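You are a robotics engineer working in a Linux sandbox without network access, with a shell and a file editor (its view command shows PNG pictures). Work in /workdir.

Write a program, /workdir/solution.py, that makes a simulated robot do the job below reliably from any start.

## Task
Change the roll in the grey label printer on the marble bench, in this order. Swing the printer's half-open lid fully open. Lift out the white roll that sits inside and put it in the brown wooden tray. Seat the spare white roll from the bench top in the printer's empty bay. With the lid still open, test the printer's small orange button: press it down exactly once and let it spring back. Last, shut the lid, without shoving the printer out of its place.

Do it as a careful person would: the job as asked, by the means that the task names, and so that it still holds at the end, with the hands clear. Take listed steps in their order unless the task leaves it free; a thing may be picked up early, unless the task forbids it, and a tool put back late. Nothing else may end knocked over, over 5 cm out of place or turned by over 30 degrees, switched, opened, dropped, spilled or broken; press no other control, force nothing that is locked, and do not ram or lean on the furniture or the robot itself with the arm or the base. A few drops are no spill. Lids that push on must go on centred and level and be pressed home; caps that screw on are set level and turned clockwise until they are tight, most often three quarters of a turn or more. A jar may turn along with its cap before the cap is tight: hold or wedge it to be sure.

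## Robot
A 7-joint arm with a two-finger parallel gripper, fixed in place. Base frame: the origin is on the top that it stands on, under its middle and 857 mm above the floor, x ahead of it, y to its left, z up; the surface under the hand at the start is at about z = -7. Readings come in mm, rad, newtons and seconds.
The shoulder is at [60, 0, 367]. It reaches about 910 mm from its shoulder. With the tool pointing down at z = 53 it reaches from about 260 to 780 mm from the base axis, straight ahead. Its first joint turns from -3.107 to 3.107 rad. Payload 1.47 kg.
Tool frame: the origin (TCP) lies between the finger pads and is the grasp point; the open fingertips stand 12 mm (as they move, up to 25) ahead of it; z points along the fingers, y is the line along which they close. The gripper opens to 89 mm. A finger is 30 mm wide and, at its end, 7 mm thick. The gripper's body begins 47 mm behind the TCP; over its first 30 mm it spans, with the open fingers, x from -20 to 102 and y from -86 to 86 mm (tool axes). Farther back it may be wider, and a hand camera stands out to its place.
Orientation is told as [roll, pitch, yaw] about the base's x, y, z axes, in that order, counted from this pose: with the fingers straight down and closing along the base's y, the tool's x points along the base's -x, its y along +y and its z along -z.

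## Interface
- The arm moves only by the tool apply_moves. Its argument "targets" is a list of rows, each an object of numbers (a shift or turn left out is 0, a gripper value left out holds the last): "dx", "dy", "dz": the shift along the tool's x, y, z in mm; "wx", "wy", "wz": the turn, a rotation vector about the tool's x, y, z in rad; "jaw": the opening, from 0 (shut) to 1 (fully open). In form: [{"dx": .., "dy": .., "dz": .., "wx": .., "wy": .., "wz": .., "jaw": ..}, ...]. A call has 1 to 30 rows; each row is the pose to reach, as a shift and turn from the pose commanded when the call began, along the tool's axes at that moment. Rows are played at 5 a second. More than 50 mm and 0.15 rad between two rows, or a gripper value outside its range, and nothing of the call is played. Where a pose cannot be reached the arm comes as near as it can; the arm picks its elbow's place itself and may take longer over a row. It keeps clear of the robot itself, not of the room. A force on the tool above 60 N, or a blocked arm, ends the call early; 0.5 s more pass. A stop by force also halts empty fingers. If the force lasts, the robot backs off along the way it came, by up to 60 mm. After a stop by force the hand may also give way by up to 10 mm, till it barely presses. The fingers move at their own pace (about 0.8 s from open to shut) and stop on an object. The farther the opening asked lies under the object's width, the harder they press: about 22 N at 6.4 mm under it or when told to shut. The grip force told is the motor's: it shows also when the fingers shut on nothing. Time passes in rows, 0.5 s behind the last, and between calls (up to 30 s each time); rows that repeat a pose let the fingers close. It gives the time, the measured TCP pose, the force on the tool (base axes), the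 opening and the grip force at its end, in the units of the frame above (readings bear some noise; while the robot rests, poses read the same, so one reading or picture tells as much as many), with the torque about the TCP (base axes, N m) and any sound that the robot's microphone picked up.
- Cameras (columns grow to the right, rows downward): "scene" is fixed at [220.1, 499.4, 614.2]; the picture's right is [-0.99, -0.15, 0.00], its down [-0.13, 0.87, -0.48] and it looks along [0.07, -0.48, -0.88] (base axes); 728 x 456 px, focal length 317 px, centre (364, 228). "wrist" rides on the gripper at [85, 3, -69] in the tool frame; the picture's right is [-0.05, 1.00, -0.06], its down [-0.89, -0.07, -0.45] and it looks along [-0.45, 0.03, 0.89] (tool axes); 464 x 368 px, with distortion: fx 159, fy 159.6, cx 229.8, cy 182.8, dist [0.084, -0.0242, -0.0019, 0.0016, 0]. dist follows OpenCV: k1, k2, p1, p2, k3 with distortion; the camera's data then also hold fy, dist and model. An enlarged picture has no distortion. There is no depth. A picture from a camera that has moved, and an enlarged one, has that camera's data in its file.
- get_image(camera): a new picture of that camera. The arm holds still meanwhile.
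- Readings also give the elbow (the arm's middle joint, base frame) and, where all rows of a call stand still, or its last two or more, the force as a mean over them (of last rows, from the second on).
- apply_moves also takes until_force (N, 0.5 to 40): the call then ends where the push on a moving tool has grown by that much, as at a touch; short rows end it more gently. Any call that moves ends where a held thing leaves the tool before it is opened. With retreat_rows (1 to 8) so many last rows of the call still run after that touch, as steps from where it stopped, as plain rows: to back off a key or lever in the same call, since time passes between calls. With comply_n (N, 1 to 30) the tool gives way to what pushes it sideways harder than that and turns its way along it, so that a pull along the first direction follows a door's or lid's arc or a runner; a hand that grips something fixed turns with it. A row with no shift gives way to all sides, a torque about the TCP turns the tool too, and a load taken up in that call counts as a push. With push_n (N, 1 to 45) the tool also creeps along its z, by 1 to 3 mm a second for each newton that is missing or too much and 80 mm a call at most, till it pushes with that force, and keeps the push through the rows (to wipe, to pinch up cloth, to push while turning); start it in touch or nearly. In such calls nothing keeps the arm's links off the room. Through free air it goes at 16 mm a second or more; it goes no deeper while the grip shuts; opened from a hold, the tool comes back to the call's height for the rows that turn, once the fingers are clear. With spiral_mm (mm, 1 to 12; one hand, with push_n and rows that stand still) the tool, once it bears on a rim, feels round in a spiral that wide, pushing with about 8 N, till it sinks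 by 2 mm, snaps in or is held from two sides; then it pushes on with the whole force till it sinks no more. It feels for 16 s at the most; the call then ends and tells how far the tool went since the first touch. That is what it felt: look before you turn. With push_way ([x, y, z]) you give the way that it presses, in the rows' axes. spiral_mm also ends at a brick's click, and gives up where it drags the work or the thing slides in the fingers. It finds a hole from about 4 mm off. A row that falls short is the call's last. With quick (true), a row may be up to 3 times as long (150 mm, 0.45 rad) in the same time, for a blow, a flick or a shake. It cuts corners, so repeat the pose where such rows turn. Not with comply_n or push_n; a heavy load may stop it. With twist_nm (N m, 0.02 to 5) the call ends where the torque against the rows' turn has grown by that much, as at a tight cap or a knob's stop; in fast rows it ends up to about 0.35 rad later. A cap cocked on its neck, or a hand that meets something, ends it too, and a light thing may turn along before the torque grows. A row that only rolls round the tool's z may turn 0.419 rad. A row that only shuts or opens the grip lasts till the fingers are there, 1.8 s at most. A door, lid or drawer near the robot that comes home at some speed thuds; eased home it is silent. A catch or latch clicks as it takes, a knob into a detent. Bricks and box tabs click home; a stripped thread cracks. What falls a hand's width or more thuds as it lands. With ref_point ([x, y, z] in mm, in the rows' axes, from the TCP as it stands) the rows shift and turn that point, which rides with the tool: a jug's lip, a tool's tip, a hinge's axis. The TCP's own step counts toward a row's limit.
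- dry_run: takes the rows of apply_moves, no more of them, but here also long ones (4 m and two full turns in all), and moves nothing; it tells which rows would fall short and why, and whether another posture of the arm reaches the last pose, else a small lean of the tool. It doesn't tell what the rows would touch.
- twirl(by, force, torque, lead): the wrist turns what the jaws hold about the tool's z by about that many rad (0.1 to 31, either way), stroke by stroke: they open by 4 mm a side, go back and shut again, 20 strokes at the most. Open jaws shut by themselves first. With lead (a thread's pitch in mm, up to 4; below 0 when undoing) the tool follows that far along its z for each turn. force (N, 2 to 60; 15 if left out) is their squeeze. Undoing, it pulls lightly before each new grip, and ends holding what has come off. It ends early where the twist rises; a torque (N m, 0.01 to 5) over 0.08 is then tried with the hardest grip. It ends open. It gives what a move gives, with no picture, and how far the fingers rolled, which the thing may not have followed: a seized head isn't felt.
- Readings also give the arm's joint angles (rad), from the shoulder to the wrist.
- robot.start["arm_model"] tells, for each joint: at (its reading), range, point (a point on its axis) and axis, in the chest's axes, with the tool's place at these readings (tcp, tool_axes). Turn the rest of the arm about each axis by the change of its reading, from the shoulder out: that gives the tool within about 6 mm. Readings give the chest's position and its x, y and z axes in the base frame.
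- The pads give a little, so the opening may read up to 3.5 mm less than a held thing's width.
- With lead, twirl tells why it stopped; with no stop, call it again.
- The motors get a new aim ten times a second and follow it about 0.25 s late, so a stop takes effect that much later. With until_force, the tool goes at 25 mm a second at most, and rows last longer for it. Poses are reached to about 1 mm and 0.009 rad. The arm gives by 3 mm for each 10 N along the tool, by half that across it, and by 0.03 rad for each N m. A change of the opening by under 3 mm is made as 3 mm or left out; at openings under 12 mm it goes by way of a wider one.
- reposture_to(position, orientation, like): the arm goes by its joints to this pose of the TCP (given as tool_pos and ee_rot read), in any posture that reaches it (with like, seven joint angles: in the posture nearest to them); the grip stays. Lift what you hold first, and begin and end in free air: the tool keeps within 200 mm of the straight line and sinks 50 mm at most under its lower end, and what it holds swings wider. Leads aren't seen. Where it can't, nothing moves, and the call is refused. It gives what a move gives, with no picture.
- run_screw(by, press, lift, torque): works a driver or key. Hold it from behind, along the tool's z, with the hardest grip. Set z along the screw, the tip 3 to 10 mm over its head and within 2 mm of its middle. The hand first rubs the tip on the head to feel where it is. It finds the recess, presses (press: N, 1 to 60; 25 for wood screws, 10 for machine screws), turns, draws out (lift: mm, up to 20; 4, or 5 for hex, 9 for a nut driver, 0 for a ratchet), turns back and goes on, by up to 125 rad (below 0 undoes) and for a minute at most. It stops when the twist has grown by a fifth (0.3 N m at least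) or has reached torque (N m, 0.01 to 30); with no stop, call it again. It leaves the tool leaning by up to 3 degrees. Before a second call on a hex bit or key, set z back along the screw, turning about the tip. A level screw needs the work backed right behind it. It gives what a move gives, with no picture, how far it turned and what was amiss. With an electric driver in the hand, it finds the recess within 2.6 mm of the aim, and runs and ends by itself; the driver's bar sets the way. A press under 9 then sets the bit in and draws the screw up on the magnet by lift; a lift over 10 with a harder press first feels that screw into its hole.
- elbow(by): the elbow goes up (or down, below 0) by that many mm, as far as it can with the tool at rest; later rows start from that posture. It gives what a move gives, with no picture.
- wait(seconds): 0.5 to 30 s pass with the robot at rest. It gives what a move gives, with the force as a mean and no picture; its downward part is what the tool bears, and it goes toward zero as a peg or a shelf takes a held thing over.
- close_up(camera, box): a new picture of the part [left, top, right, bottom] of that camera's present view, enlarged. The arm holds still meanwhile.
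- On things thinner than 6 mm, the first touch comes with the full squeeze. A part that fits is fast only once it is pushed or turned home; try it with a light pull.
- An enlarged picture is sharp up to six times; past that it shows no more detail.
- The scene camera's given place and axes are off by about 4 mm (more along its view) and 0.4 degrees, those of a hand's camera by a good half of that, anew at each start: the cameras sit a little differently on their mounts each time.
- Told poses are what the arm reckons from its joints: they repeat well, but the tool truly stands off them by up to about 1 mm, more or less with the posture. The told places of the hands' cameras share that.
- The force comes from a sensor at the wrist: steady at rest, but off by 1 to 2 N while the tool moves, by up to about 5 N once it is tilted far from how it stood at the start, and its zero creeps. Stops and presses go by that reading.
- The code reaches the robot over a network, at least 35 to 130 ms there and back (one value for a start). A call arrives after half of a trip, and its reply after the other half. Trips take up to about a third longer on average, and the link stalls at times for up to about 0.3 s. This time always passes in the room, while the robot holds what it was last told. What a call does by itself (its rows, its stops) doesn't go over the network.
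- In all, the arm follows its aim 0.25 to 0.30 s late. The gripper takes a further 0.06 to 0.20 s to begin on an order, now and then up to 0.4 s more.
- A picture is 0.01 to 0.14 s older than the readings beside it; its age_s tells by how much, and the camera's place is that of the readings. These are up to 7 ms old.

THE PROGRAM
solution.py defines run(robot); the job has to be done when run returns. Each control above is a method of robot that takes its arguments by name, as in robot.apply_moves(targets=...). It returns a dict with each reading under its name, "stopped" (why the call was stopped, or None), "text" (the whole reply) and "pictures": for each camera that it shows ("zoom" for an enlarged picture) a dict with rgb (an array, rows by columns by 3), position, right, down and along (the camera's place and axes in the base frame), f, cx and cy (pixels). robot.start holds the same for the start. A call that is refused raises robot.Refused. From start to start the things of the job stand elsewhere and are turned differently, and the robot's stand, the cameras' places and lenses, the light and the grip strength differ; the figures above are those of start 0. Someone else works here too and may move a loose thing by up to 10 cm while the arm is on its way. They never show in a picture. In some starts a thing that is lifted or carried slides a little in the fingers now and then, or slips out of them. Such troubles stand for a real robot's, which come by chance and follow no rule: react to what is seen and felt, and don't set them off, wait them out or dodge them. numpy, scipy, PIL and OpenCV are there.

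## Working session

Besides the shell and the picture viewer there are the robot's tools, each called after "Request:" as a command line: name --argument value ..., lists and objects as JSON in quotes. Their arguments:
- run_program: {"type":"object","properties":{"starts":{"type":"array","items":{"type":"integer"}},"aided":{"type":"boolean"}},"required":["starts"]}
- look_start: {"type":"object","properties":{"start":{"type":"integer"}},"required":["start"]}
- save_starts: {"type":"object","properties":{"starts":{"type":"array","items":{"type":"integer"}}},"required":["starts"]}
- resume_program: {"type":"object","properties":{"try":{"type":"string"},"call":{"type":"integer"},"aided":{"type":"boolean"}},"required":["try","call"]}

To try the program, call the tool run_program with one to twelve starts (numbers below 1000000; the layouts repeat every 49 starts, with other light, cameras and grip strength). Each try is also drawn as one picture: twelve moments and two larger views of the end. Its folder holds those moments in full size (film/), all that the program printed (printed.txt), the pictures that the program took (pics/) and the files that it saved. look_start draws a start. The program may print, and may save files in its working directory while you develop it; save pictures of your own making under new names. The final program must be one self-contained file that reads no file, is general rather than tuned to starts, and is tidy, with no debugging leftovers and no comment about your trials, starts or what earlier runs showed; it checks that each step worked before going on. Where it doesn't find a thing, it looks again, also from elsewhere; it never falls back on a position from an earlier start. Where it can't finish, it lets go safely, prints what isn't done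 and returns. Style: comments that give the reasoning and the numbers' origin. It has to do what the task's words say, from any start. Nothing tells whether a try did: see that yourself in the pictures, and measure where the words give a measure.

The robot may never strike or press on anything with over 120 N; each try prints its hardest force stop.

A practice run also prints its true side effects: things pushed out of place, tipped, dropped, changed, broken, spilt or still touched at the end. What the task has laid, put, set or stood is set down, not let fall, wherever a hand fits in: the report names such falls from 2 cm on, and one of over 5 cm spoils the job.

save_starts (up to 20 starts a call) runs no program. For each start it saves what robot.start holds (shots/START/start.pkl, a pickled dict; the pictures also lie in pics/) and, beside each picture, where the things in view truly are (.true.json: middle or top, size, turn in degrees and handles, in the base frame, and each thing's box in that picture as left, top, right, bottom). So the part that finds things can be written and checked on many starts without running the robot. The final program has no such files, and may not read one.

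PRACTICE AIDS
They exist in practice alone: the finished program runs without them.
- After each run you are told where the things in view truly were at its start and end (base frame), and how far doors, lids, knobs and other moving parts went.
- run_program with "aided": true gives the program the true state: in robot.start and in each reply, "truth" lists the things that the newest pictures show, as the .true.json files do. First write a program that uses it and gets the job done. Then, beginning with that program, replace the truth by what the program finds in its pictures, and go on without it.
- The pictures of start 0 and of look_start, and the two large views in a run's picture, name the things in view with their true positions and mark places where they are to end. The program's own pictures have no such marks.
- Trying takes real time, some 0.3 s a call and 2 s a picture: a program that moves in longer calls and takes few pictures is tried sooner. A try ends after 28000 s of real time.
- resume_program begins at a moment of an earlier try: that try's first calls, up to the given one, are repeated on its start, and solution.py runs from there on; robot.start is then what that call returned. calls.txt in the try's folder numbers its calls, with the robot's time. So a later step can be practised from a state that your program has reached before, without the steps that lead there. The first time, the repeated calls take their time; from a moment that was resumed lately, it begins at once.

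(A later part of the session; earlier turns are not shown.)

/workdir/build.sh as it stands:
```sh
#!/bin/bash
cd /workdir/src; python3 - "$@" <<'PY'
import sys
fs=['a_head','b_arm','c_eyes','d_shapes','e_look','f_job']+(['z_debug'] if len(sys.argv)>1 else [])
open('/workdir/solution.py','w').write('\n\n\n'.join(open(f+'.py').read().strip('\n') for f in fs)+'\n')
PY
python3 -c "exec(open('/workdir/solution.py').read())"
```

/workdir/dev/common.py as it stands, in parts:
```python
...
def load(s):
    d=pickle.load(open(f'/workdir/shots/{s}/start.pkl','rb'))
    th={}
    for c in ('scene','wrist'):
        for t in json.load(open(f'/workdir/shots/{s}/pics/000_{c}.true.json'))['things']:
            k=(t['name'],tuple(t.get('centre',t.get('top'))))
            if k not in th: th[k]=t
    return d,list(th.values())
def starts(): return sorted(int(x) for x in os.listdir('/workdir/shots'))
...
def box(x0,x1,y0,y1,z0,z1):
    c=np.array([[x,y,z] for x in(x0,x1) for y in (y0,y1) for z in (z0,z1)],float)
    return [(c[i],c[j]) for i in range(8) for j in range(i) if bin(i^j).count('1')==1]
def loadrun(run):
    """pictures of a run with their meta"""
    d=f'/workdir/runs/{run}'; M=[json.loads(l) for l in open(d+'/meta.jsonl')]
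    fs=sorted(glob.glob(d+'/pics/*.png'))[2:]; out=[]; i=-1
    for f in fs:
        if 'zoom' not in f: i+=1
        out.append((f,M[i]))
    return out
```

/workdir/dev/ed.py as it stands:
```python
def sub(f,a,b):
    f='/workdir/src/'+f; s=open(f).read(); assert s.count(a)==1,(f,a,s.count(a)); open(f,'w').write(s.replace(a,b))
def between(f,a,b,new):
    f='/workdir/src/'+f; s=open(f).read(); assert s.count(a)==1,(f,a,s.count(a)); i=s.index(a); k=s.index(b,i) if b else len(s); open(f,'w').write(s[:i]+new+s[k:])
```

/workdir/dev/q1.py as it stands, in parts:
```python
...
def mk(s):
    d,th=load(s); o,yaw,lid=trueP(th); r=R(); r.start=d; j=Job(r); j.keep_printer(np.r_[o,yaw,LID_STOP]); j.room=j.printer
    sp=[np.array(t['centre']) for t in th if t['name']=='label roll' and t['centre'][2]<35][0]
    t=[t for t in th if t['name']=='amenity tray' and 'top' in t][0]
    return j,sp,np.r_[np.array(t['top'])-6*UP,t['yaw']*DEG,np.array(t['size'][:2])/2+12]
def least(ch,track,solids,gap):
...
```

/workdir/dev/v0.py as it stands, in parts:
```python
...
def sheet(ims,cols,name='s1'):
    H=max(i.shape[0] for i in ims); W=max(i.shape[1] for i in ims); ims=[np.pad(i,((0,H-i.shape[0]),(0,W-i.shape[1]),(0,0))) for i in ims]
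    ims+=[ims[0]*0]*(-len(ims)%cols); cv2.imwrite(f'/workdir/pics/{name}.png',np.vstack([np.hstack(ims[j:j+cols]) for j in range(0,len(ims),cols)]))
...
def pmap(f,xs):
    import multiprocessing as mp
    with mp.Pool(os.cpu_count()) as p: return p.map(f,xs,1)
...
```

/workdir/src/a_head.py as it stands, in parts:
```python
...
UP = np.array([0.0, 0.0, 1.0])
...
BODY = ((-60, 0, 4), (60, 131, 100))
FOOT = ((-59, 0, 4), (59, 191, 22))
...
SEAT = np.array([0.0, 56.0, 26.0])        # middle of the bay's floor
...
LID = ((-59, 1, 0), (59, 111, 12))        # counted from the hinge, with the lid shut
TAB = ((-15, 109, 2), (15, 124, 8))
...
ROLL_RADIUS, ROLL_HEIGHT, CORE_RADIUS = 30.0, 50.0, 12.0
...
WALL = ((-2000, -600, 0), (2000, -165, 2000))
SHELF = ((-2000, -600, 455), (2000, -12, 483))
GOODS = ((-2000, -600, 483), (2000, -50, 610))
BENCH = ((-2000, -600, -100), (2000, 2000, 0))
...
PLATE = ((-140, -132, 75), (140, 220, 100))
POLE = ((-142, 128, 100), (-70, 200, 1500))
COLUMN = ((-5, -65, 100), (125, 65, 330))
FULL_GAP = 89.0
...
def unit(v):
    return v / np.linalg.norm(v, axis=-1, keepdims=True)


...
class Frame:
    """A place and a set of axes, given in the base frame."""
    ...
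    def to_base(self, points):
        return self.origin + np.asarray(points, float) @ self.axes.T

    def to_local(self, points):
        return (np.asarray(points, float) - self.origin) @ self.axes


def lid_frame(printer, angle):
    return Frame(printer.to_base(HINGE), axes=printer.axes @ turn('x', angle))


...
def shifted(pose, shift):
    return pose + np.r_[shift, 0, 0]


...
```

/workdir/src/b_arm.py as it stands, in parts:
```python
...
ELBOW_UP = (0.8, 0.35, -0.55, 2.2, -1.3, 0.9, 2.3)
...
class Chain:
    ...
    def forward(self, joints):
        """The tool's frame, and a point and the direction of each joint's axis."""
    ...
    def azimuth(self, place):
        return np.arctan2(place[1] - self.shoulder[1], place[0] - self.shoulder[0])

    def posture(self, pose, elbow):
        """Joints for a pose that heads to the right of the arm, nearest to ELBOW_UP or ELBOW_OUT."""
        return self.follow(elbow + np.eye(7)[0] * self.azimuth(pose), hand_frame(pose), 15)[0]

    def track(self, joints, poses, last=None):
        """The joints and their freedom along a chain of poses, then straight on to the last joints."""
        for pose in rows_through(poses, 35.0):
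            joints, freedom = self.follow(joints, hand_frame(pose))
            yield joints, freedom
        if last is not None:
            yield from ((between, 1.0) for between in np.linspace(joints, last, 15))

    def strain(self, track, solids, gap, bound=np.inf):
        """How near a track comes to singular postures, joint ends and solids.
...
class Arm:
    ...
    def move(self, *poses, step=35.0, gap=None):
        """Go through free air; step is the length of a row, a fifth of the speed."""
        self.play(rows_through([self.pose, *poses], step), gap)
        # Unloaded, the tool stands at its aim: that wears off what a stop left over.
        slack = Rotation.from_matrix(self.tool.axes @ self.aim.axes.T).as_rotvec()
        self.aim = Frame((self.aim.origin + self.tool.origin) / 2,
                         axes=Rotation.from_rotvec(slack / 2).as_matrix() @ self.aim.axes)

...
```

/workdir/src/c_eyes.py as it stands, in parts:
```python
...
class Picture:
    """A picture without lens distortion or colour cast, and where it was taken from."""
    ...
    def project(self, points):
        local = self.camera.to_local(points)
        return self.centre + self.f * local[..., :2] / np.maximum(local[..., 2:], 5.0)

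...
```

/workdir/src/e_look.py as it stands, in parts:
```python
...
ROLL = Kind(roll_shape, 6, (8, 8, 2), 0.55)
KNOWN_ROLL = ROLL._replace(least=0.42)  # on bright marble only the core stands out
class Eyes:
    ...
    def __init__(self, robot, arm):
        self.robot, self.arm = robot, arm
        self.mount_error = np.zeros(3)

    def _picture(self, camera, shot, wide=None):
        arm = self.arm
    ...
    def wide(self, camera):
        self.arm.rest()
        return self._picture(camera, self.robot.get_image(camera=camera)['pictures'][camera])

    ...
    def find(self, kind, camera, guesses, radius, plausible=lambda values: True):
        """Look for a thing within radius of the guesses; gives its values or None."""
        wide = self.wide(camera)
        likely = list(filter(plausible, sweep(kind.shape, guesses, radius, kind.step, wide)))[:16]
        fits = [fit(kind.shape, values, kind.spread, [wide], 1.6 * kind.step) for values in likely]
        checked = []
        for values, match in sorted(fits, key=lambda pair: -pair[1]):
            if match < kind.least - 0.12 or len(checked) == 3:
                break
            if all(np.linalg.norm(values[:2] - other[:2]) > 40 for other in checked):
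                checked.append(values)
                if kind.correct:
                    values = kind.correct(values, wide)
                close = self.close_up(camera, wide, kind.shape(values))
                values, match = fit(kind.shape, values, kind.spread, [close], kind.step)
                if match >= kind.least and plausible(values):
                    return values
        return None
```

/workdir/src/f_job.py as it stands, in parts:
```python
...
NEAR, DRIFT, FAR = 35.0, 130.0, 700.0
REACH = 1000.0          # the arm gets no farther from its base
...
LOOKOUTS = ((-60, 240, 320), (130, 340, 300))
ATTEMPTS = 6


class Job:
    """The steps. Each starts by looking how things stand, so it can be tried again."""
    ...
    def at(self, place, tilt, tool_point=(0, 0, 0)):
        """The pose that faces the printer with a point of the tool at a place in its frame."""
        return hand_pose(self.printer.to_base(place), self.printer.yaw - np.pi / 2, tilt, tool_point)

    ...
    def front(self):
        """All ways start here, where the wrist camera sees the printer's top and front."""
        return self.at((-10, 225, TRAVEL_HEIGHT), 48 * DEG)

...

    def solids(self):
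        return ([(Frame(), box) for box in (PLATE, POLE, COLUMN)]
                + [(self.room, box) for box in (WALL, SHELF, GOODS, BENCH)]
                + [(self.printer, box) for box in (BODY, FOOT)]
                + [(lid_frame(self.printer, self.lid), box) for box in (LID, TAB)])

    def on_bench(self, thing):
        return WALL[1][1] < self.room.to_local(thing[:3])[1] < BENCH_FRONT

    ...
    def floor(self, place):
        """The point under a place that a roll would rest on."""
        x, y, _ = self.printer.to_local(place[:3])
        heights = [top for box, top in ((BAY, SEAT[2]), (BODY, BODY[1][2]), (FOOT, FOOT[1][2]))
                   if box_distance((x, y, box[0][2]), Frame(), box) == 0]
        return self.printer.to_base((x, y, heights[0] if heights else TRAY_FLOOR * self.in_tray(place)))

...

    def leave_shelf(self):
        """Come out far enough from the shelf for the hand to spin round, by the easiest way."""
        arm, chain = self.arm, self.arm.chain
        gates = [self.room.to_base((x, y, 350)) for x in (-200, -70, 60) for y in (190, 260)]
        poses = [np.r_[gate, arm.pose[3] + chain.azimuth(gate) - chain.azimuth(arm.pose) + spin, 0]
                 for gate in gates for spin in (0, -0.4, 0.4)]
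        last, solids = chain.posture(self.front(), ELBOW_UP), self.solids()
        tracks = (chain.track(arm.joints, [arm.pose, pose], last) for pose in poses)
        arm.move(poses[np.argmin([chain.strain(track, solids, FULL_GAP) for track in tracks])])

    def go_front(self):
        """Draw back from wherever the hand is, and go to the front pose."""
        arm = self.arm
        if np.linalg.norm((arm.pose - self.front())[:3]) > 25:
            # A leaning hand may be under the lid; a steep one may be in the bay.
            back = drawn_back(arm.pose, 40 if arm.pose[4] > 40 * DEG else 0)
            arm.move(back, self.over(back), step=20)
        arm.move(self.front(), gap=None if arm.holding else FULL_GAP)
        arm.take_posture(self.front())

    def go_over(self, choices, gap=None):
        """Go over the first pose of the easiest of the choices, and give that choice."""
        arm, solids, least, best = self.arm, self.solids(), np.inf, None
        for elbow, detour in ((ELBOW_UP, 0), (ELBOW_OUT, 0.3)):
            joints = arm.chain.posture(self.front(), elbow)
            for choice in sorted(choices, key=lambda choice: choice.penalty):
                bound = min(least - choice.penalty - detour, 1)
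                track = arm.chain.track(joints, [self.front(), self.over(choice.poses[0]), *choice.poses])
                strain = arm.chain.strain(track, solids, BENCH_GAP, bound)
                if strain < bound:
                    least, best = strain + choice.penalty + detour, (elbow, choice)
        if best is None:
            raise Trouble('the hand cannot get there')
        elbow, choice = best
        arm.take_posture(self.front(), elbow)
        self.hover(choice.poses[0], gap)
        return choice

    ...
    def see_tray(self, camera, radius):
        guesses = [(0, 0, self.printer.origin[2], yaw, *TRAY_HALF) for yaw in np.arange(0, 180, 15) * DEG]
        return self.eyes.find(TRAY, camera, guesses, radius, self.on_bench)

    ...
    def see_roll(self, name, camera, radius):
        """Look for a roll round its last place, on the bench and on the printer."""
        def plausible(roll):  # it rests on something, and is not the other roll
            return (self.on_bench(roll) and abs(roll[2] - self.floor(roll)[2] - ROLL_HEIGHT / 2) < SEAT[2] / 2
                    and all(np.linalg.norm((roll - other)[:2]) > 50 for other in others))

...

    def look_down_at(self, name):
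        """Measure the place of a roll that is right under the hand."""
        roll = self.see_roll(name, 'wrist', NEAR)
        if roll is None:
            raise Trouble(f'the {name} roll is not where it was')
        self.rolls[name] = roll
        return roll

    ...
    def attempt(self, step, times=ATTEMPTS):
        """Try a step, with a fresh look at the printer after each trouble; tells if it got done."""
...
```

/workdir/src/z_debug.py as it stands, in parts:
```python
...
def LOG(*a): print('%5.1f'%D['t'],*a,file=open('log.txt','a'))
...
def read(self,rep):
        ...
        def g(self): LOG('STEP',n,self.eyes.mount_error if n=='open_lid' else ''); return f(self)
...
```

View /workdir/pics/s1.png

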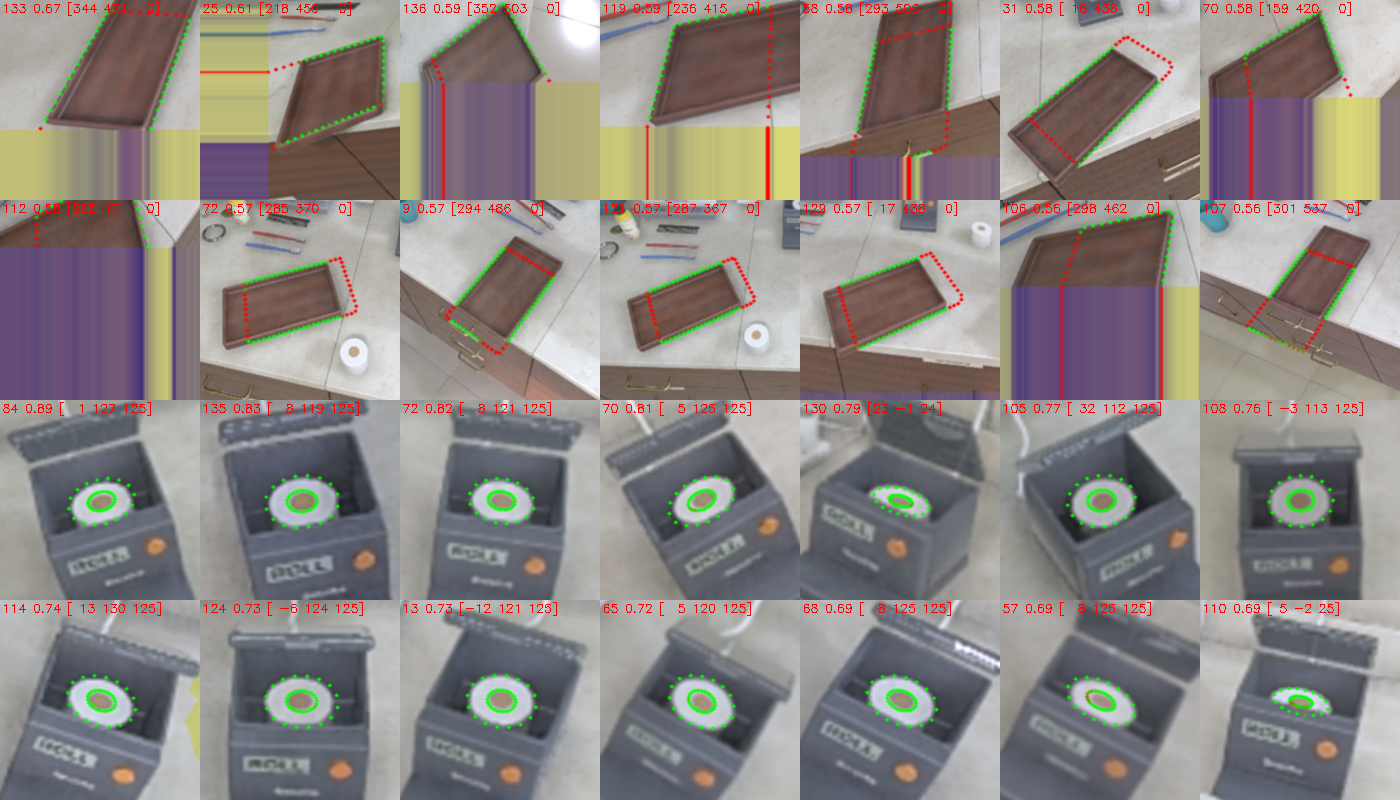

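```bash
cd /workdir/dev && python3 - <<'E'
from ed import *
between('f_job.py',"        def plausible(roll):","    def look_down_at",'''        def plausible(roll):  # it rests on something, and is not the other roll taken for nearer or farther
            sight = unit(roll - self.eyes.viewpoint)
            return (self.on_bench(roll) and abs(roll[2] - self.floor(roll)[2] - ROLL_HEIGHT / 2) < SEAT[2] / 2
                    and all(np.linalg.norm(np.cross(other - roll, sight)) > NEAR for other in others))

        others = [roll for key, roll in self.rolls.items() if key != name]
        x, y = self.rolls.get(name, self.front())[:2]
        # Only from close by does its size tell a roll on the printer's top from one in the bay.
        heights = (0, SEAT[2], BODY[1][2]) if camera == 'wrist' else (0, SEAT[2])
        guesses = [(x, y, self.printer.origin[2] + height + ROLL_HEIGHT / 2) for height in heights]
        return self.eyes.find(KNOWN_ROLL if radius == NEAR else ROLL, camera, guesses, radius, plausible)

''')
sub('e_look.py',"        self.mount_error = np.zeros(3)\n","        self.mount_error = np.zeros(3)\n        self.viewpoint = None  # where the latest search was made from\n")
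sub('e_look.py',"        wide = self.wide(camera)\n        likely","        wide = self.wide(camera)\n        self.viewpoint = wide.camera.origin\n        likely")
s=open('q1.py').read()
s=s.replace("d,th=load(s); o,yaw,lid","d,th=load(s)[0],load(s%49)[1]; o,yaw,lid")
open('q1.py','w').write(s)
s=open('v15.py').read().replace("out={}","out={}; j.eyes.viewpoint=p.camera.origin"); open('v15.py','w').write(s)
E
cat > q13.py <<'E'
from q1 import *
np.set_printoptions(precision=2, suppress=True, linewidth=200)
def one(s):
    j,sp,tr=mk(s); ch=j.arm.chain; got=[]
    if j.room.to_local(j.arm.pose[:3])[1]<150:
        j.arm.move=lambda *a:got.extend(a); j.leave_shelf()
    tr=list(ch.track(j.arm.joints,[j.arm.pose,*got],ch.posture(j.front(),ELBOW_UP))); L,who,_=least(ch,tr,j.solids(),89); L0=least(ch,tr[:1],j.solids(),89)[0]
    return ch.strain(tr,j.solids(),89),s,j.room.to_local(j.arm.pose[:3]).round(),[j.room.to_local(g[:3]).round() for g in got],L,who,L0[2:].round(),j.arm.joints.round(1)
A=sorted(pmap(one,starts()),key=lambda a:-a[0]); print(sum(bool(a[3]) for a in A))
for a in A[:16]: print('%.1f'%a[0],*a[1:3],*a[3],*a[4:])
E
python3 q13.py; grep "out of reach" -r ../runs/025_start55/log.txt | cut -c1-300
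```

```text
41
20.5 106 [-360.   94.  393.] [ 60. 190. 350.] [  0.28   0.48 -53.99  39.44] [(1, 6), (4, 11)] [-53.  39.] [-0.9 -0.7  0.1  2.5  0.1  1.4  2.4]
17.6 100 [-342.   76.  429.] [ 60. 190. 350.] [  0.16   0.27 -48.31  24.15] [(1, 6), (4, 11)] [-41.  24.] [-1.  -0.8  0.3  2.4  0.2  1.5  2.4]
14.5 55 [-422.  111.  433.] [ 60. 190. 350.] [  0.11   0.18 -40.46  62.99] [(1, 6), (4, 11)] [-34.  63.] [-1.  -0.8  0.3  2.4  0.2  1.5  2.4]
12.1 64 [-358.  101.  442.] [ 60. 190. 350.] [  0.18   0.46 -37.03  45.19] [(1, 6), (4, 11)] [-35.  45.] [-1.  -0.8  0.3  2.3  0.2  1.6  2.4]
7.4 70 [-327.  113.  456.] [ 60. 190. 350.] [  0.34   0.71 -24.1   68.23] [(1, 6), (4, 11)] [19. 69.] [-1.3 -1.   0.6  2.2  0.5  1.8  2.3]
6.8 22 [-270.   80.  465.] [ 60. 190. 350.] [  0.35   0.71 -21.93  39.93] [(1, 6), (4, 10)] [97. 40.] [-1.6 -1.   0.8  2.   0.7  1.8  2.2]
3.2 120 [-302.   71.  451.] [ 60. 190. 350.] [ 0.33  0.71 -5.76 28.24] [(1, 6), (4, 11)] [82. 28.] [-1.6 -0.9  0.8  2.1  0.6  1.7  2.2]
1.7 6 [-365.   55.  356.] [ 60. 190. 350.] [ 0.16  0.15 10.33 26.63] [(1, 6), (4, 13)] [17. 27.] [-1.1 -0.6  0.6  2.4  0.3  1.3  2.4]
1.5 17 [-356.   82.  432.] [ 60. 190. 350.] [ 0.3   0.77  6.93 33.86] [(1, 6), (4, 11)] [88. 34.] [-1.6 -0.9  0.8  2.2  0.6  1.7  2.2]
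1.3 116 [-318.   89.  358.] [ 60. 190. 350.] [ 0.19  0.14 13.81 54.99] [(1, 6), (4, 11)] [16. 55.] [-1.1 -0.6  0.7  2.4  0.4  1.3  2.4]
1.1 118 [-352.  119.  438.] [ 60. 190. 350.] [ 0.31  0.72 10.24 63.57] [(1, 6), (4, 11)] [50. 64.] [-1.5 -1.   0.6  2.3  0.5  1.7  2.1]
1.0 49 [-303.   75.  451.] [ 60. 190. 350.] [ 0.31  0.44 12.57 27.02] [(1, 6), (4, 11)] [13. 27.] [-0.7 -0.5  0.2  2.2  0.1  1.5  2.6]
0.9 37 [-331.   94.  437.] [ 60. 190. 350.] [ 0.29  0.41 13.31 40.85] [(1, 6), (4, 11)] [13. 41.] [-0.6 -0.5  0.2  2.2  0.1  1.4  2.7]
0.9 58 [-398.   75.  392.] [ 60. 190. 350.] [ 0.28  0.64 13.35 21.36] [(1, 6), (4, 11)] [13. 21.] [-0.9 -0.5  0.3  2.3  0.1  1.3  2.4]
0.9 133 [-228.   68.  396.] [ 60. 190. 350.] [ 0.31  0.71 13.6  21.29] [(1, 6), (4, 11)] [106.  21.] [-1.7 -0.9  1.1  2.1  0.7  1.6  2.4]
0.9 18 [-364.   73.  447.] [ 60. 190. 350.] [ 0.31  0.46 13.73 29.28] [(1, 6), (4, 11)] [14. 29.] [-0.6 -0.5  0.1  2.2  0.   1.5  2.6]
  8.3    >> ["out of reach, approached as far as the arm can: row 2 (row 2: the arm would meet the robot's body; short by 20"]
  8.3 TROUBLE a pose was out of reach [-382.3  115.2  422.7] [-1.  -0.8  0.4  2.4  0.3  1.5  2.4]
```

View /workdir/runs/025_start55/film.png

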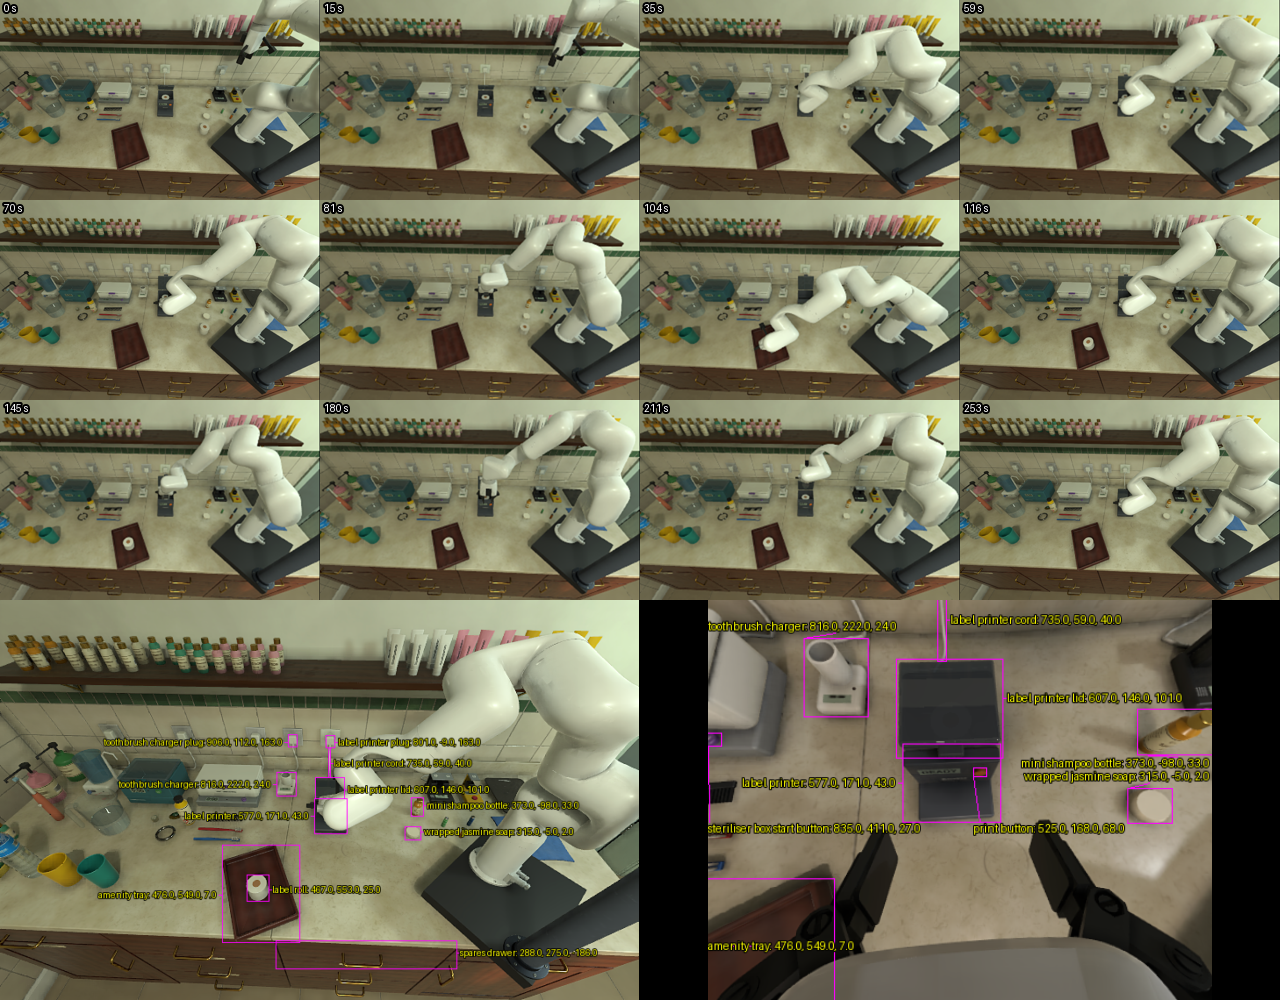

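```bash
cd /workdir/dev && cat > v17.py <<'E'
from q1 import *
import common
ims=[]
for s in map(int,sys.argv[1:]):
    d,_=load(s); j=mk(s)[0]; p=Picture(d['pictures']['scene']); im=d['pictures']['scene']['rgb'][:,:,::-1].copy()
    for F,b in [(Frame(),x) for x in (PLATE,(POLE[0],(-70,200,700)),COLUMN)]+[(j.room,((-700,-165,455),(400,-12,483)))]:
        for a,c in common.box(*np.array(b).T.ravel()):
            X=F.to_base(np.linspace(a,c,20)); X=X[p.camera.to_local(X)[:,2]>30]
            if len(X): cv2.polylines(im,[p.project(X).round().astype(np.int32)],False,(0,255,0),1)
    cv2.putText(im,str(s),(5,20),0,.7,(0,0,255),2); ims.append(im); print(s,d['elbow'],j.arm.chain.forward(j.arm.joints)[1][3].round())
sheet(ims,2)
E
python3 v17.py 106 100 76 83
```

```text
106 [-39.1, 124.0, 619.0] [-39. 125. 619.]
100 [-24.1, 144.1, 613.0] [-24. 145. 613.]
76 [68.0, 12.9, 664.0] [ 68.  13. 664.]
83 [101.0, 81.0, 651.2] [101.  81. 651.]
```

View /workdir/pics/s1.png

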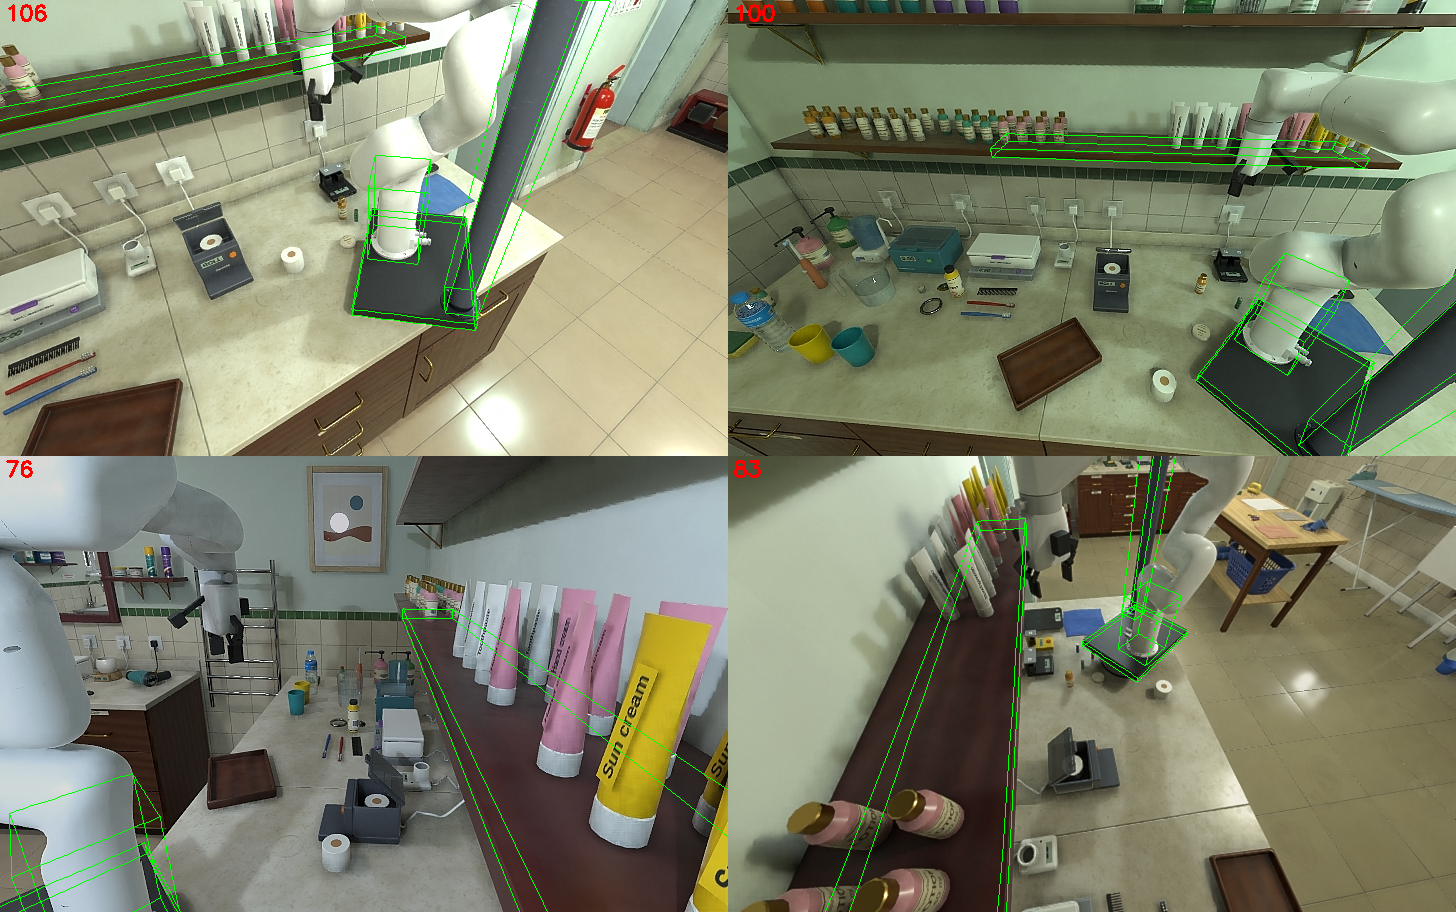

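```bash
cd /workdir/dev && python3 - <<'E'
from ed import *
between('f_job.py',"    def solids(self):","    def on_bench",'''    def solids(self):
        """What the arm has to keep clear of, besides its own stand."""
        return ([(self.room, box) for box in (WALL, SHELF, GOODS, BENCH)]
                + [(self.printer, box) for box in (BODY, FOOT)]
                + [(lid_frame(self.printer, self.lid), box) for box in (LID, TAB)])

''')
sub('f_job.py',"arm, solids, least, best = self.arm, self.solids(), np.inf, None","arm, solids, least, best = self.arm, STAND + self.solids(), np.inf, None")
sub('f_job.py',"ATTEMPTS = 6\n","STAND = [(Frame(), box) for box in (PLATE, POLE, COLUMN)]\nATTEMPTS = 6\n")
between('f_job.py',"    def leave_shelf(self):","    def go_front",'''    def leave_shelf(self):
        """Come out far enough from the shelf for the hand to spin round, by the easiest way."""
        def cost(way):  # the stand counts less, as the robot itself stops short of it
            track = list(chain.track(arm.joints, [arm.pose, *way], last))
            return chain.strain(track, self.solids(), FULL_GAP) + 0.1 * chain.strain(track, STAND, FULL_GAP)

        arm, chain = self.arm, self.arm.chain
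        last, ways = chain.posture(self.front(), ELBOW_UP), []
        for x, y, spin, dip in itertools.product((-200, -70, 60), (190, 260), (0, -0.4, 0.4), (0, 100)):
            gate = self.room.to_base((x, y, 350))
            heading = arm.pose[3] + chain.azimuth(gate) - chain.azimuth(arm.pose) + spin
            ways.append([shifted(arm.pose, -dip * UP), np.r_[gate, heading, 0]])
        arm.move(*min(ways, key=cost))

''')
s=open('q13.py').read().replace("L0=least(ch,tr[:1],j.solids(),89)[0]","L0=np.array([0,0,least(ch,tr[:1],STAND,89)[0][2],least(ch,tr,STAND,89)[0][2]])").replace("return ch.strain(tr,j.solids(),89)","return ch.strain(tr,j.solids(),89)+.1*ch.strain(tr,STAND,89)").replace("[j.room.to_local(g[:3]).round() for g in got]","[round(j.arm.pose[2]-got[0][2]),j.room.to_local(got[1][:3]).round()[:2]] if got else []")
open('q13.py','w').write(s)
E
time python3 q13.py
```

```text
41
1.9 100 [-342.   76.  429.] 0 [ 60. 190.] [  0.21   0.64 121.17  22.79] [(2, 1), (1, 11)] [-42. -51.] [-1.  -0.8  0.3  2.4  0.2  1.5  2.4]
1.7 106 [-360.   94.  393.] 100 [ 60. 190.] [  0.29   0.42 129.73  45.43] [(2, 1), (1, 11)] [-48. -48.] [-0.9 -0.7  0.1  2.5  0.1  1.4  2.4]
1.7 55 [-422.  111.  433.] 0 [-70. 190.] [  0.25   0.37 159.22  64.38] [(1, 1), (1, 11)] [-36. -47.] [-1.  -0.8  0.3  2.4  0.2  1.5  2.4]
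1.3 64 [-358.  101.  442.] 0 [-70. 190.] [  0.28   0.31 153.78  49.84] [(1, 1), (1, 11)] [-36. -38.] [-1.  -0.8  0.3  2.3  0.2  1.6  2.4]
0.7 70 [-327.  113.  456.] 100 [ 60. 190.] [  0.33   0.62 179.11  63.73] [(2, 1), (1, 11)] [ 26. -22.] [-1.3 -1.   0.6  2.2  0.5  1.8  2.3]
0.6 22 [-270.   80.  465.] 100 [ 60. 190.] [  0.35   0.71 156.29  26.37] [(2, 0), (1, 11)] [105. -20.] [-1.6 -1.   0.8  2.   0.7  1.8  2.2]
0.3 6 [-365.   55.  356.] 0 [-70. 190.] [  0.27   0.29 141.73  29.72] [(2, 1), (1, 13)] [14. -5.] [-1.1 -0.6  0.6  2.4  0.3  1.3  2.4]
0.3 8 [-70.  63. 371.] 0 [-70. 260.] [ 0.34  0.48 24.64 43.09] [(2, 1), (1, 11)] [216. 110.] [ 1.6 -0.7 -1.3  2.  -0.6  1.4 -2.6]
0.3 120 [-302.   71.  451.] 100 [ 60. 190.] [  0.32   0.71 146.8   17.49] [(1, 0), (1, 11)] [90. -2.] [-1.6 -0.9  0.8  2.1  0.6  1.7  2.2]
0.2 19 [-187.   77.  378.] 0 [-200.  260.] [ 0.42  0.66 28.8  56.68] [(2, 1), (1, 11)] [206. 101.] [ 1.6 -0.8 -1.1  2.1 -0.7  1.5 -2.4]
0.2 116 [-318.   89.  358.] 100 [-70. 190.] [  0.28   0.56 129.89  45.68] [(1, 1), (1, 18)] [23.  6.] [-1.1 -0.6  0.7  2.4  0.4  1.3  2.4]
0.1 15 [-265.   77.  400.] 0 [ 60. 190.] [  0.32   0.26 103.86  24.26] [(2, 1), (1, 11)] [19. 19.] [-0.5 -0.5  0.2  2.3  0.1  1.3  2.8]
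0.1 17 [-356.   82.  432.] 100 [ 60. 190.] [  0.3    0.73 144.21  30.25] [(1, 0), (1, 11)] [97. 10.] [-1.6 -0.9  0.8  2.2  0.6  1.7  2.2]
0.1 49 [-303.   75.  451.] 0 [ 60. 190.] [  0.31   0.44 122.14  27.02] [(2, 1), (1, 11)] [13. 13.] [-0.7 -0.5  0.2  2.2  0.1  1.5  2.6]
0.1 37 [-331.   94.  437.] 0 [ 60. 190.] [  0.29   0.41 122.97  40.85] [(2, 1), (1, 11)] [13. 13.] [-0.6 -0.5  0.2  2.2  0.1  1.4  2.7]
0.1 18 [-364.   73.  447.] 0 [ 60. 190.] [  0.31   0.46 131.19  29.28] [(2, 1), (1, 11)] [14. 14.] [-0.6 -0.5  0.1  2.2  0.   1.5  2.6]
real	0m11.778s
user	0m22.813s
sys	0m0.146s
```

```bash
cd /workdir/dev && python3 - <<'E'
from ed import *
between('f_job.py',"    def leave_shelf(self):","    def go_front",'''    def leave_shelf(self):
        """Come out far enough from the shelf for the hand to spin round, by the easiest way."""
        def cost(pose):  # the stand counts less, as the robot itself stops short of it
            track = list(chain.track(arm.joints, [arm.pose, pose], last))
            return chain.strain(track, self.solids(), FULL_GAP) + 0.1 * chain.strain(track, STAND, FULL_GAP)

        arm, chain = self.arm, self.arm.chain
        last = chain.posture(self.front(), ELBOW_UP)
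        gates = [self.room.to_base((x, y, 350)) for x in (-200, -70, 60) for y in (190, 260)]
        poses = [np.r_[gate, arm.pose[3] + chain.azimuth(gate) - chain.azimuth(arm.pose) + spin, 0]
                 for gate in gates for spin in (0, -0.4, 0.4)]
        arm.move(min(poses, key=cost))

''')
sub('z_debug.py',"l[:110]","l[:260]")
E
cd ..; bash build.sh debug; cat >> solution.py <<'E'
def run(robot):
    job=Job(robot)
    if job.attempt(job.find_printer):
        job.rolls['old']=job.printer.to_base(SEAT + UP * ROLL_HEIGHT / 2)
        for L in LOOKOUTS:
            job.go_front(); job.arm.move(job.at(L,0)); LOG('LOOKOUT',L)
            job.see_tray('wrist',REACH); job.see_roll('spare','wrist',FAR)
E
```

```text
(no output)
```

Request:
run_program --starts '[100,106,64,70,122]' --aided true

```text
start 100: the program ran to its end; ended at 58 s after 48 calls; force stops 0; side effects: none; picture: runs/030_start100/film.png
truly, at the start (base frame, mm): label printer lid middle [565.0, 68.0, 143.0], turned to 41.6 degrees (shut 0.0, open 105.0); label roll middle [553.0, 81.0, 50.0], turned -137.0 degrees; amenity tray top [461.0, 428.0, 5.0], turned -101.0 degrees; label roll middle [195.0, 260.0, 24.0], turned -11.0 degrees; toothpaste tube middle [413.0, -229.0, 539.0], turned -125.0 degrees; toothpaste tube middle [465.0, -179.0, 539.0], turned -136.0 degrees; toothpaste tube middle [456.0, -271.0, 539.0], turned -136.0 degrees; hand cream tube middle [404.0, -318.0, 539.0], turned -120.0 degrees; toothpaste tube middle [512.0, -133.0, 539.0], turned -156.0 degrees; toothpaste tube middle [503.0, -222.0, 539.0], turned -134.0 degrees; hand cream tube middle [260.0, -367.0, 539.0], turned -153.0 degrees; toothpaste tube middle [557.0, -177.0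, 539.0], turned -149.0 degrees; hand cream tube middle [304.0, -413.0, 539.0], turned -124.0 degrees; sun cream tube middle [213.0, -415.0, 539.0], turned -138.0 degrees; sun cream tube middle [253.0, -457.0, 539.0], turned -153.0 degrees; sun cream tube middle [161.0, -462.0, 539.0], turned -123.0 degrees
truly, at the end (base frame, mm): label printer lid middle [565.0, 68.0, 143.0], turned to 41.6 degrees (shut 0.0, open 105.0); label roll middle [553.0, 81.0, 50.0], turned -137.0 degrees; amenity tray top [461.0, 428.0, 5.0], turned -101.0 degrees; label roll middle [195.0, 260.0, 24.0], turned -11.0 degrees; amenity tray middle [461.0, 428.0, 11.0], turned -101.0 degrees; label printer middle [526.0, 110.0, 49.0], turned -137.0 degrees; toothbrush middle [734.0, 495.0, 7.0], turned -136.0 degrees; toothbrush middle [765.0, 462.0, 7.0], turned -138.0 degrees
truly, parts that move: label printer lid turns from 0 (shut) to 105 (open) degrees: 41.6 at the start, 41.6 to 41.6 on the way, 41.6 at the end; print button slides from 0 (shut) to 3 (open) mm: -0 at the start, -0 to -0 on the way, -0 at the end; spares drawer slides from 0 (shut) to 336 (open) mm: 0 at the start, 0 to 0 on the way, 0 at the end; steriliser box start button slides from 0 (shut) to 3 (open) mm: -0 at the start, -0 to -0 on the way, -0 at the end
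find_printer: a pose was out of reach
find_printer: a pose was out of reach

start 106: the program ran to its end; ended at 42 s after 38 calls; force stops 0; side effects: none; picture: runs/030_start106/film.png
truly, at the start (base frame, mm): label printer lid middle [588.0, 22.0, 148.0], turned to 53.1 degrees (shut 0.0, open 105.0); label roll middle [571.0, 42.0, 48.0], turned -139.0 degrees; amenity tray top [590.0, 513.0, 2.0], turned -160.0 degrees; label roll middle [345.0, 34.0, 22.0], turned 131.0 degrees; print button middle [492.0, 77.0, 72.0], slid to -0.0 (shut 0.0, open 3.0); hand cream tube middle [366.0, -306.0, 537.0], turned -143.0 degrees; toothpaste tube middle [420.0, -263.0, 537.0], turned -127.0 degrees; toothpaste tube middle [474.0, -215.0, 537.0], turned -138.0 degrees; hand cream tube middle [408.0, -352.0, 537.0], turned -122.0 degrees; hand cream tube middle [262.0, -396.0, 537.0], turned -155.0 degrees; toothpaste tube middle [462.0, -306.0, 537.0], turned -138.0 degrees; toothpaste tube middle [523.0, -171.0, 537.0], turned -158.0 degrees; toothpaste tube middle [510.0, -260.0, 537.0], turned -136.0 degrees; sun cream tube middle [214.0, -443.0, 537.0], turned -140.0 degrees; toothpaste tube middle [566.0, -216.0, 537.0], turned -151.0 degrees; sun cream tube middle [253.0, -486.0, 537.0], turned -155.0 degrees
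truly, at the end (base frame, mm): label printer lid middle [588.0, 22.0, 148.0], turned to 53.1 degrees (shut 0.0, open 105.0); label roll middle [571.0, 42.0, 48.0], turned -139.0 degrees; amenity tray top [590.0, 513.0, 2.0], turned -160.0 degrees; label roll middle [345.0, 34.0, 22.0], turned 131.0 degrees; print button middle [492.0, 77.0, 72.0], slid to -0.0 (shut 0.0, open 3.0); amenity tray middle [590.0, 513.0, 9.0], turned -160.0 degrees; label printer middle [545.0, 72.0, 47.0], turned -139.0 degrees; toothbrush middle [766.0, 449.0, 5.0], turned -138.0 degrees; toothbrush middle [795.0, 415.0, 5.0], turned -140.0 degrees; steriliser box start button middle [835.0, 272.0, 31.0], slid to -0.0 (shut 0.0, open 3.0)
truly, parts that move: label printer lid turns from 0 (shut) to 105 (open) degrees: 53.1 at the start, 53.1 to 53.1 on the way, 53.1 at the end; print button slides from 0 (shut) to 3 (open) mm: -0 at the start, -0 to -0 on the way, -0 at the end; spares drawer slides from 0 (shut) to 336 (open) mm: 0 at the start, 0 to 0 on the way, 0 at the end; steriliser box start button slides from 0 (shut) to 3 (open) mm: -0 at the start, -0 to -0 on the way, -0 at the end

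start 64: the program ran to its end; ended at 65 s after 53 calls; force stops 0; side effects: none; picture: runs/030_start64/film.png
truly, at the start (base frame, mm): label printer lid middle [615.0, 59.0, 138.0], turned to 45.0 degrees (shut 0.0, open 105.0); label roll middle [602.0, 74.0, 42.0], turned -141.0 degrees; amenity tray top [627.0, 345.0, -3.0], turned 122.0 degrees; label roll middle [236.0, 220.0, 16.0], turned -50.0 degrees; hand cream tube middle [388.0, -268.0, 524.0], turned -144.0 degrees; toothpaste tube middle [443.0, -226.0, 524.0], turned -128.0 degrees; toothpaste tube middle [499.0, -180.0, 524.0], turned -139.0 degrees; hand cream tube middle [429.0, -315.0, 524.0], turned -123.0 degrees; hand cream tube middle [282.0, -355.0, 524.0], turned -156.0 degrees; toothpaste tube middle [484.0, -271.0, 524.0], turned -140.0 degrees; toothpaste tube middle [548.0, -137.0, 524.0], turned -160.0 degrees; toothpaste tube middle [534.0, -226.0, 524.0], turned -138.0 degrees; hand cream tube middle [323.0, -404.0, 524.0], turned -127.0 degrees; sun cream tube middle [232.0, -401.0, 524.0], turned -142.0 degrees; toothpaste tube middle [591.0, -184.0, 524.0], turned -152.0 degrees; sun cream tube middle [270.0, -445.0, 524.0], turned -157.0 degrees
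truly, at the end (base frame, mm): label printer lid middle [615.0, 59.0, 138.0], turned to 45.0 degrees (shut 0.0, open 105.0); label roll middle [602.0, 74.0, 42.0], turned -141.0 degrees; amenity tray top [627.0, 345.0, -3.0], turned 122.0 degrees; label roll middle [236.0, 220.0, 16.0], turned -50.0 degrees; amenity tray middle [627.0, 345.0, 3.0], turned 122.0 degrees; label printer middle [577.0, 105.0, 41.0], turned -141.0 degrees; toothbrush middle [807.0, 476.0, -1.0], turned -140.0 degrees; toothbrush middle [822.0, 429.0, -1.0], turned -142.0 degrees
truly, parts that move: label printer lid turns from 0 (shut) to 105 (open) degrees: 45 at the start, 45 to 45 on the way, 45 at the end; print button slides from 0 (shut) to 3 (open) mm: -0 at the start, -0 to -0 on the way, -0 at the end; spares drawer slides from 0 (shut) to 336 (open) mm: -0 at the start, -0 to -0 on the way, -0 at the end; steriliser box start button slides from 0 (shut) to 3 (open) mm: -0 at the start, -0 to -0 on the way, -0 at the end
find_printer: a pose was out of reach
find_printer: a pose was out of reach
find_printer: a pose was out of reach

start 70: the program ran to its end; ended at 44 s after 37 calls; force stops 0; side effects: none; picture: runs/030_start70/film.png
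truly, at the start (base frame, mm): label printer lid middle [584.0, 157.0, 149.0], turned to 49.7 degrees (shut 0.0, open 105.0); label roll middle [565.0, 171.0, 50.0], turned -129.0 degrees; amenity tray top [439.0, 522.0, 5.0], turned -136.0 degrees; label roll middle [368.0, 99.0, 24.0], turned 89.0 degrees; toothpaste tube middle [473.0, -156.0, 533.0], turned -116.0 degrees; hand cream tube middle [427.0, -208.0, 533.0], turned -132.0 degrees; toothpaste tube middle [517.0, -99.0, 533.0], turned -127.0 degrees; toothpaste tube middle [557.0, -46.0, 533.0], turned -148.0 degrees; toothpaste tube middle [522.0, -191.0, 533.0], turned -128.0 degrees; hand cream tube middle [477.0, -245.0, 533.0], turned -111.0 degrees; toothpaste tube middle [561.0, -136.0, 533.0], turned -126.0 degrees; hand cream tube middle [342.0, -315.0, 533.0], turned -144.0 degrees; hand cream tube middle [433.0, -299.0, 533.0], turned -143.0 degrees; toothpaste tube middle [608.0, -83.0, 533.0], turned -140.0 degrees; mini shampoo bottle middle [344.0, -95.0, 42.0], turned -147.0 degrees; battery charger plug middle [467.0, -351.0, 169.0], turned -129.0 degrees
truly, at the end (base frame, mm): label printer lid middle [584.0, 157.0, 149.0], turned to 49.7 degrees (shut 0.0, open 105.0); label roll middle [565.0, 171.0, 50.0], turned -129.0 degrees; amenity tray top [439.0, 522.0, 5.0], turned -136.0 degrees; label roll middle [368.0, 99.0, 24.0], turned 89.0 degrees; amenity tray middle [439.0, 522.0, 11.0], turned -136.0 degrees; label printer middle [534.0, 196.0, 49.0], turned -129.0 degrees; toothbrush middle [682.0, 607.0, 7.0], turned -128.0 degrees; toothbrush middle [717.0, 579.0, 7.0], turned -129.0 degrees; steriliser box start button middle [782.0, 446.0, 34.0], slid to -0.0 (shut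 0.0, open 3.0)
truly, parts that move: label printer lid turns from 0 (shut) to 105 (open) degrees: 49.7 at the start, 49.7 to 49.7 on the way, 49.7 at the end; print button slides from 0 (shut) to 3 (open) mm: -0 at the start, -0 to -0 on the way, -0 at the end; spares drawer slides from 0 (shut) to 336 (open) mm: 0 at the start, 0 to 0 on the way, 0 at the end; steriliser box start button slides from 0 (shut) to 3 (open) mm: -0 at the start, -0 to -0 on the way, -0 at the end

start 122: the program ran to its end; ended at 41 s after 37 calls; force stops 0; side effects: none; picture: runs/030_start122/film.png
truly, at the start (base frame, mm): label printer lid middle [661.0, 66.0, 147.0], turned to 47.6 degrees (shut 0.0, open 105.0); label roll middle [646.0, 82.0, 50.0], turned -137.0 degrees; amenity tray top [659.0, 364.0, 5.0], turned 142.0 degrees; label roll middle [363.0, 107.0, 24.0], turned -171.0 degrees; print button middle [566.0, 115.0, 74.0], slid to -0.0 (shut 0.0, open 3.0)
truly, at the end (base frame, mm): label printer lid middle [661.0, 66.0, 147.0], turned to 47.6 degrees (shut 0.0, open 105.0); label roll middle [646.0, 82.0, 50.0], turned -137.0 degrees; amenity tray top [659.0, 364.0, 5.0], turned 142.0 degrees; label roll middle [363.0, 107.0, 24.0], turned -171.0 degrees; print button middle [566.0, 115.0, 74.0], slid to -0.0 (shut 0.0, open 3.0); amenity tray middle [659.0, 364.0, 11.0], turned 142.0 degrees; label printer middle [619.0, 111.0, 49.0], turned -137.0 degrees; toothbrush middle [824.0, 497.0, 7.0], turned -136.0 degrees; toothbrush middle [855.0, 464.0, 7.0], turned -137.0 degrees
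truly, parts that move: label printer lid turns from 0 (shut) to 105 (open) degrees: 47.6 at the start, 47.6 to 47.6 on the way, 47.6 at the end; print button slides from 0 (shut) to 3 (open) mm: -0 at the start, -0 to -0 on the way, -0 at the end; spares drawer slides from 0 (shut) to 336 (open) mm: 0 at the start, 0 to 0 on the way, 0 at the end; steriliser box start button slides from 0 (shut) to 3 (open) mm: -0 at the start, -0 to -0 on the way, -0 at the end
```

```bash
cd /workdir/runs; for d in 026_*; do echo == $d; grep -v "   tr \|   pr \|LOOKOUT\|find printer" $d/log.txt | cut -c1-250; done; bash ../build.sh debug
```

```text
== 026_*grep: 026_*/log.txt: No such file or directory
```

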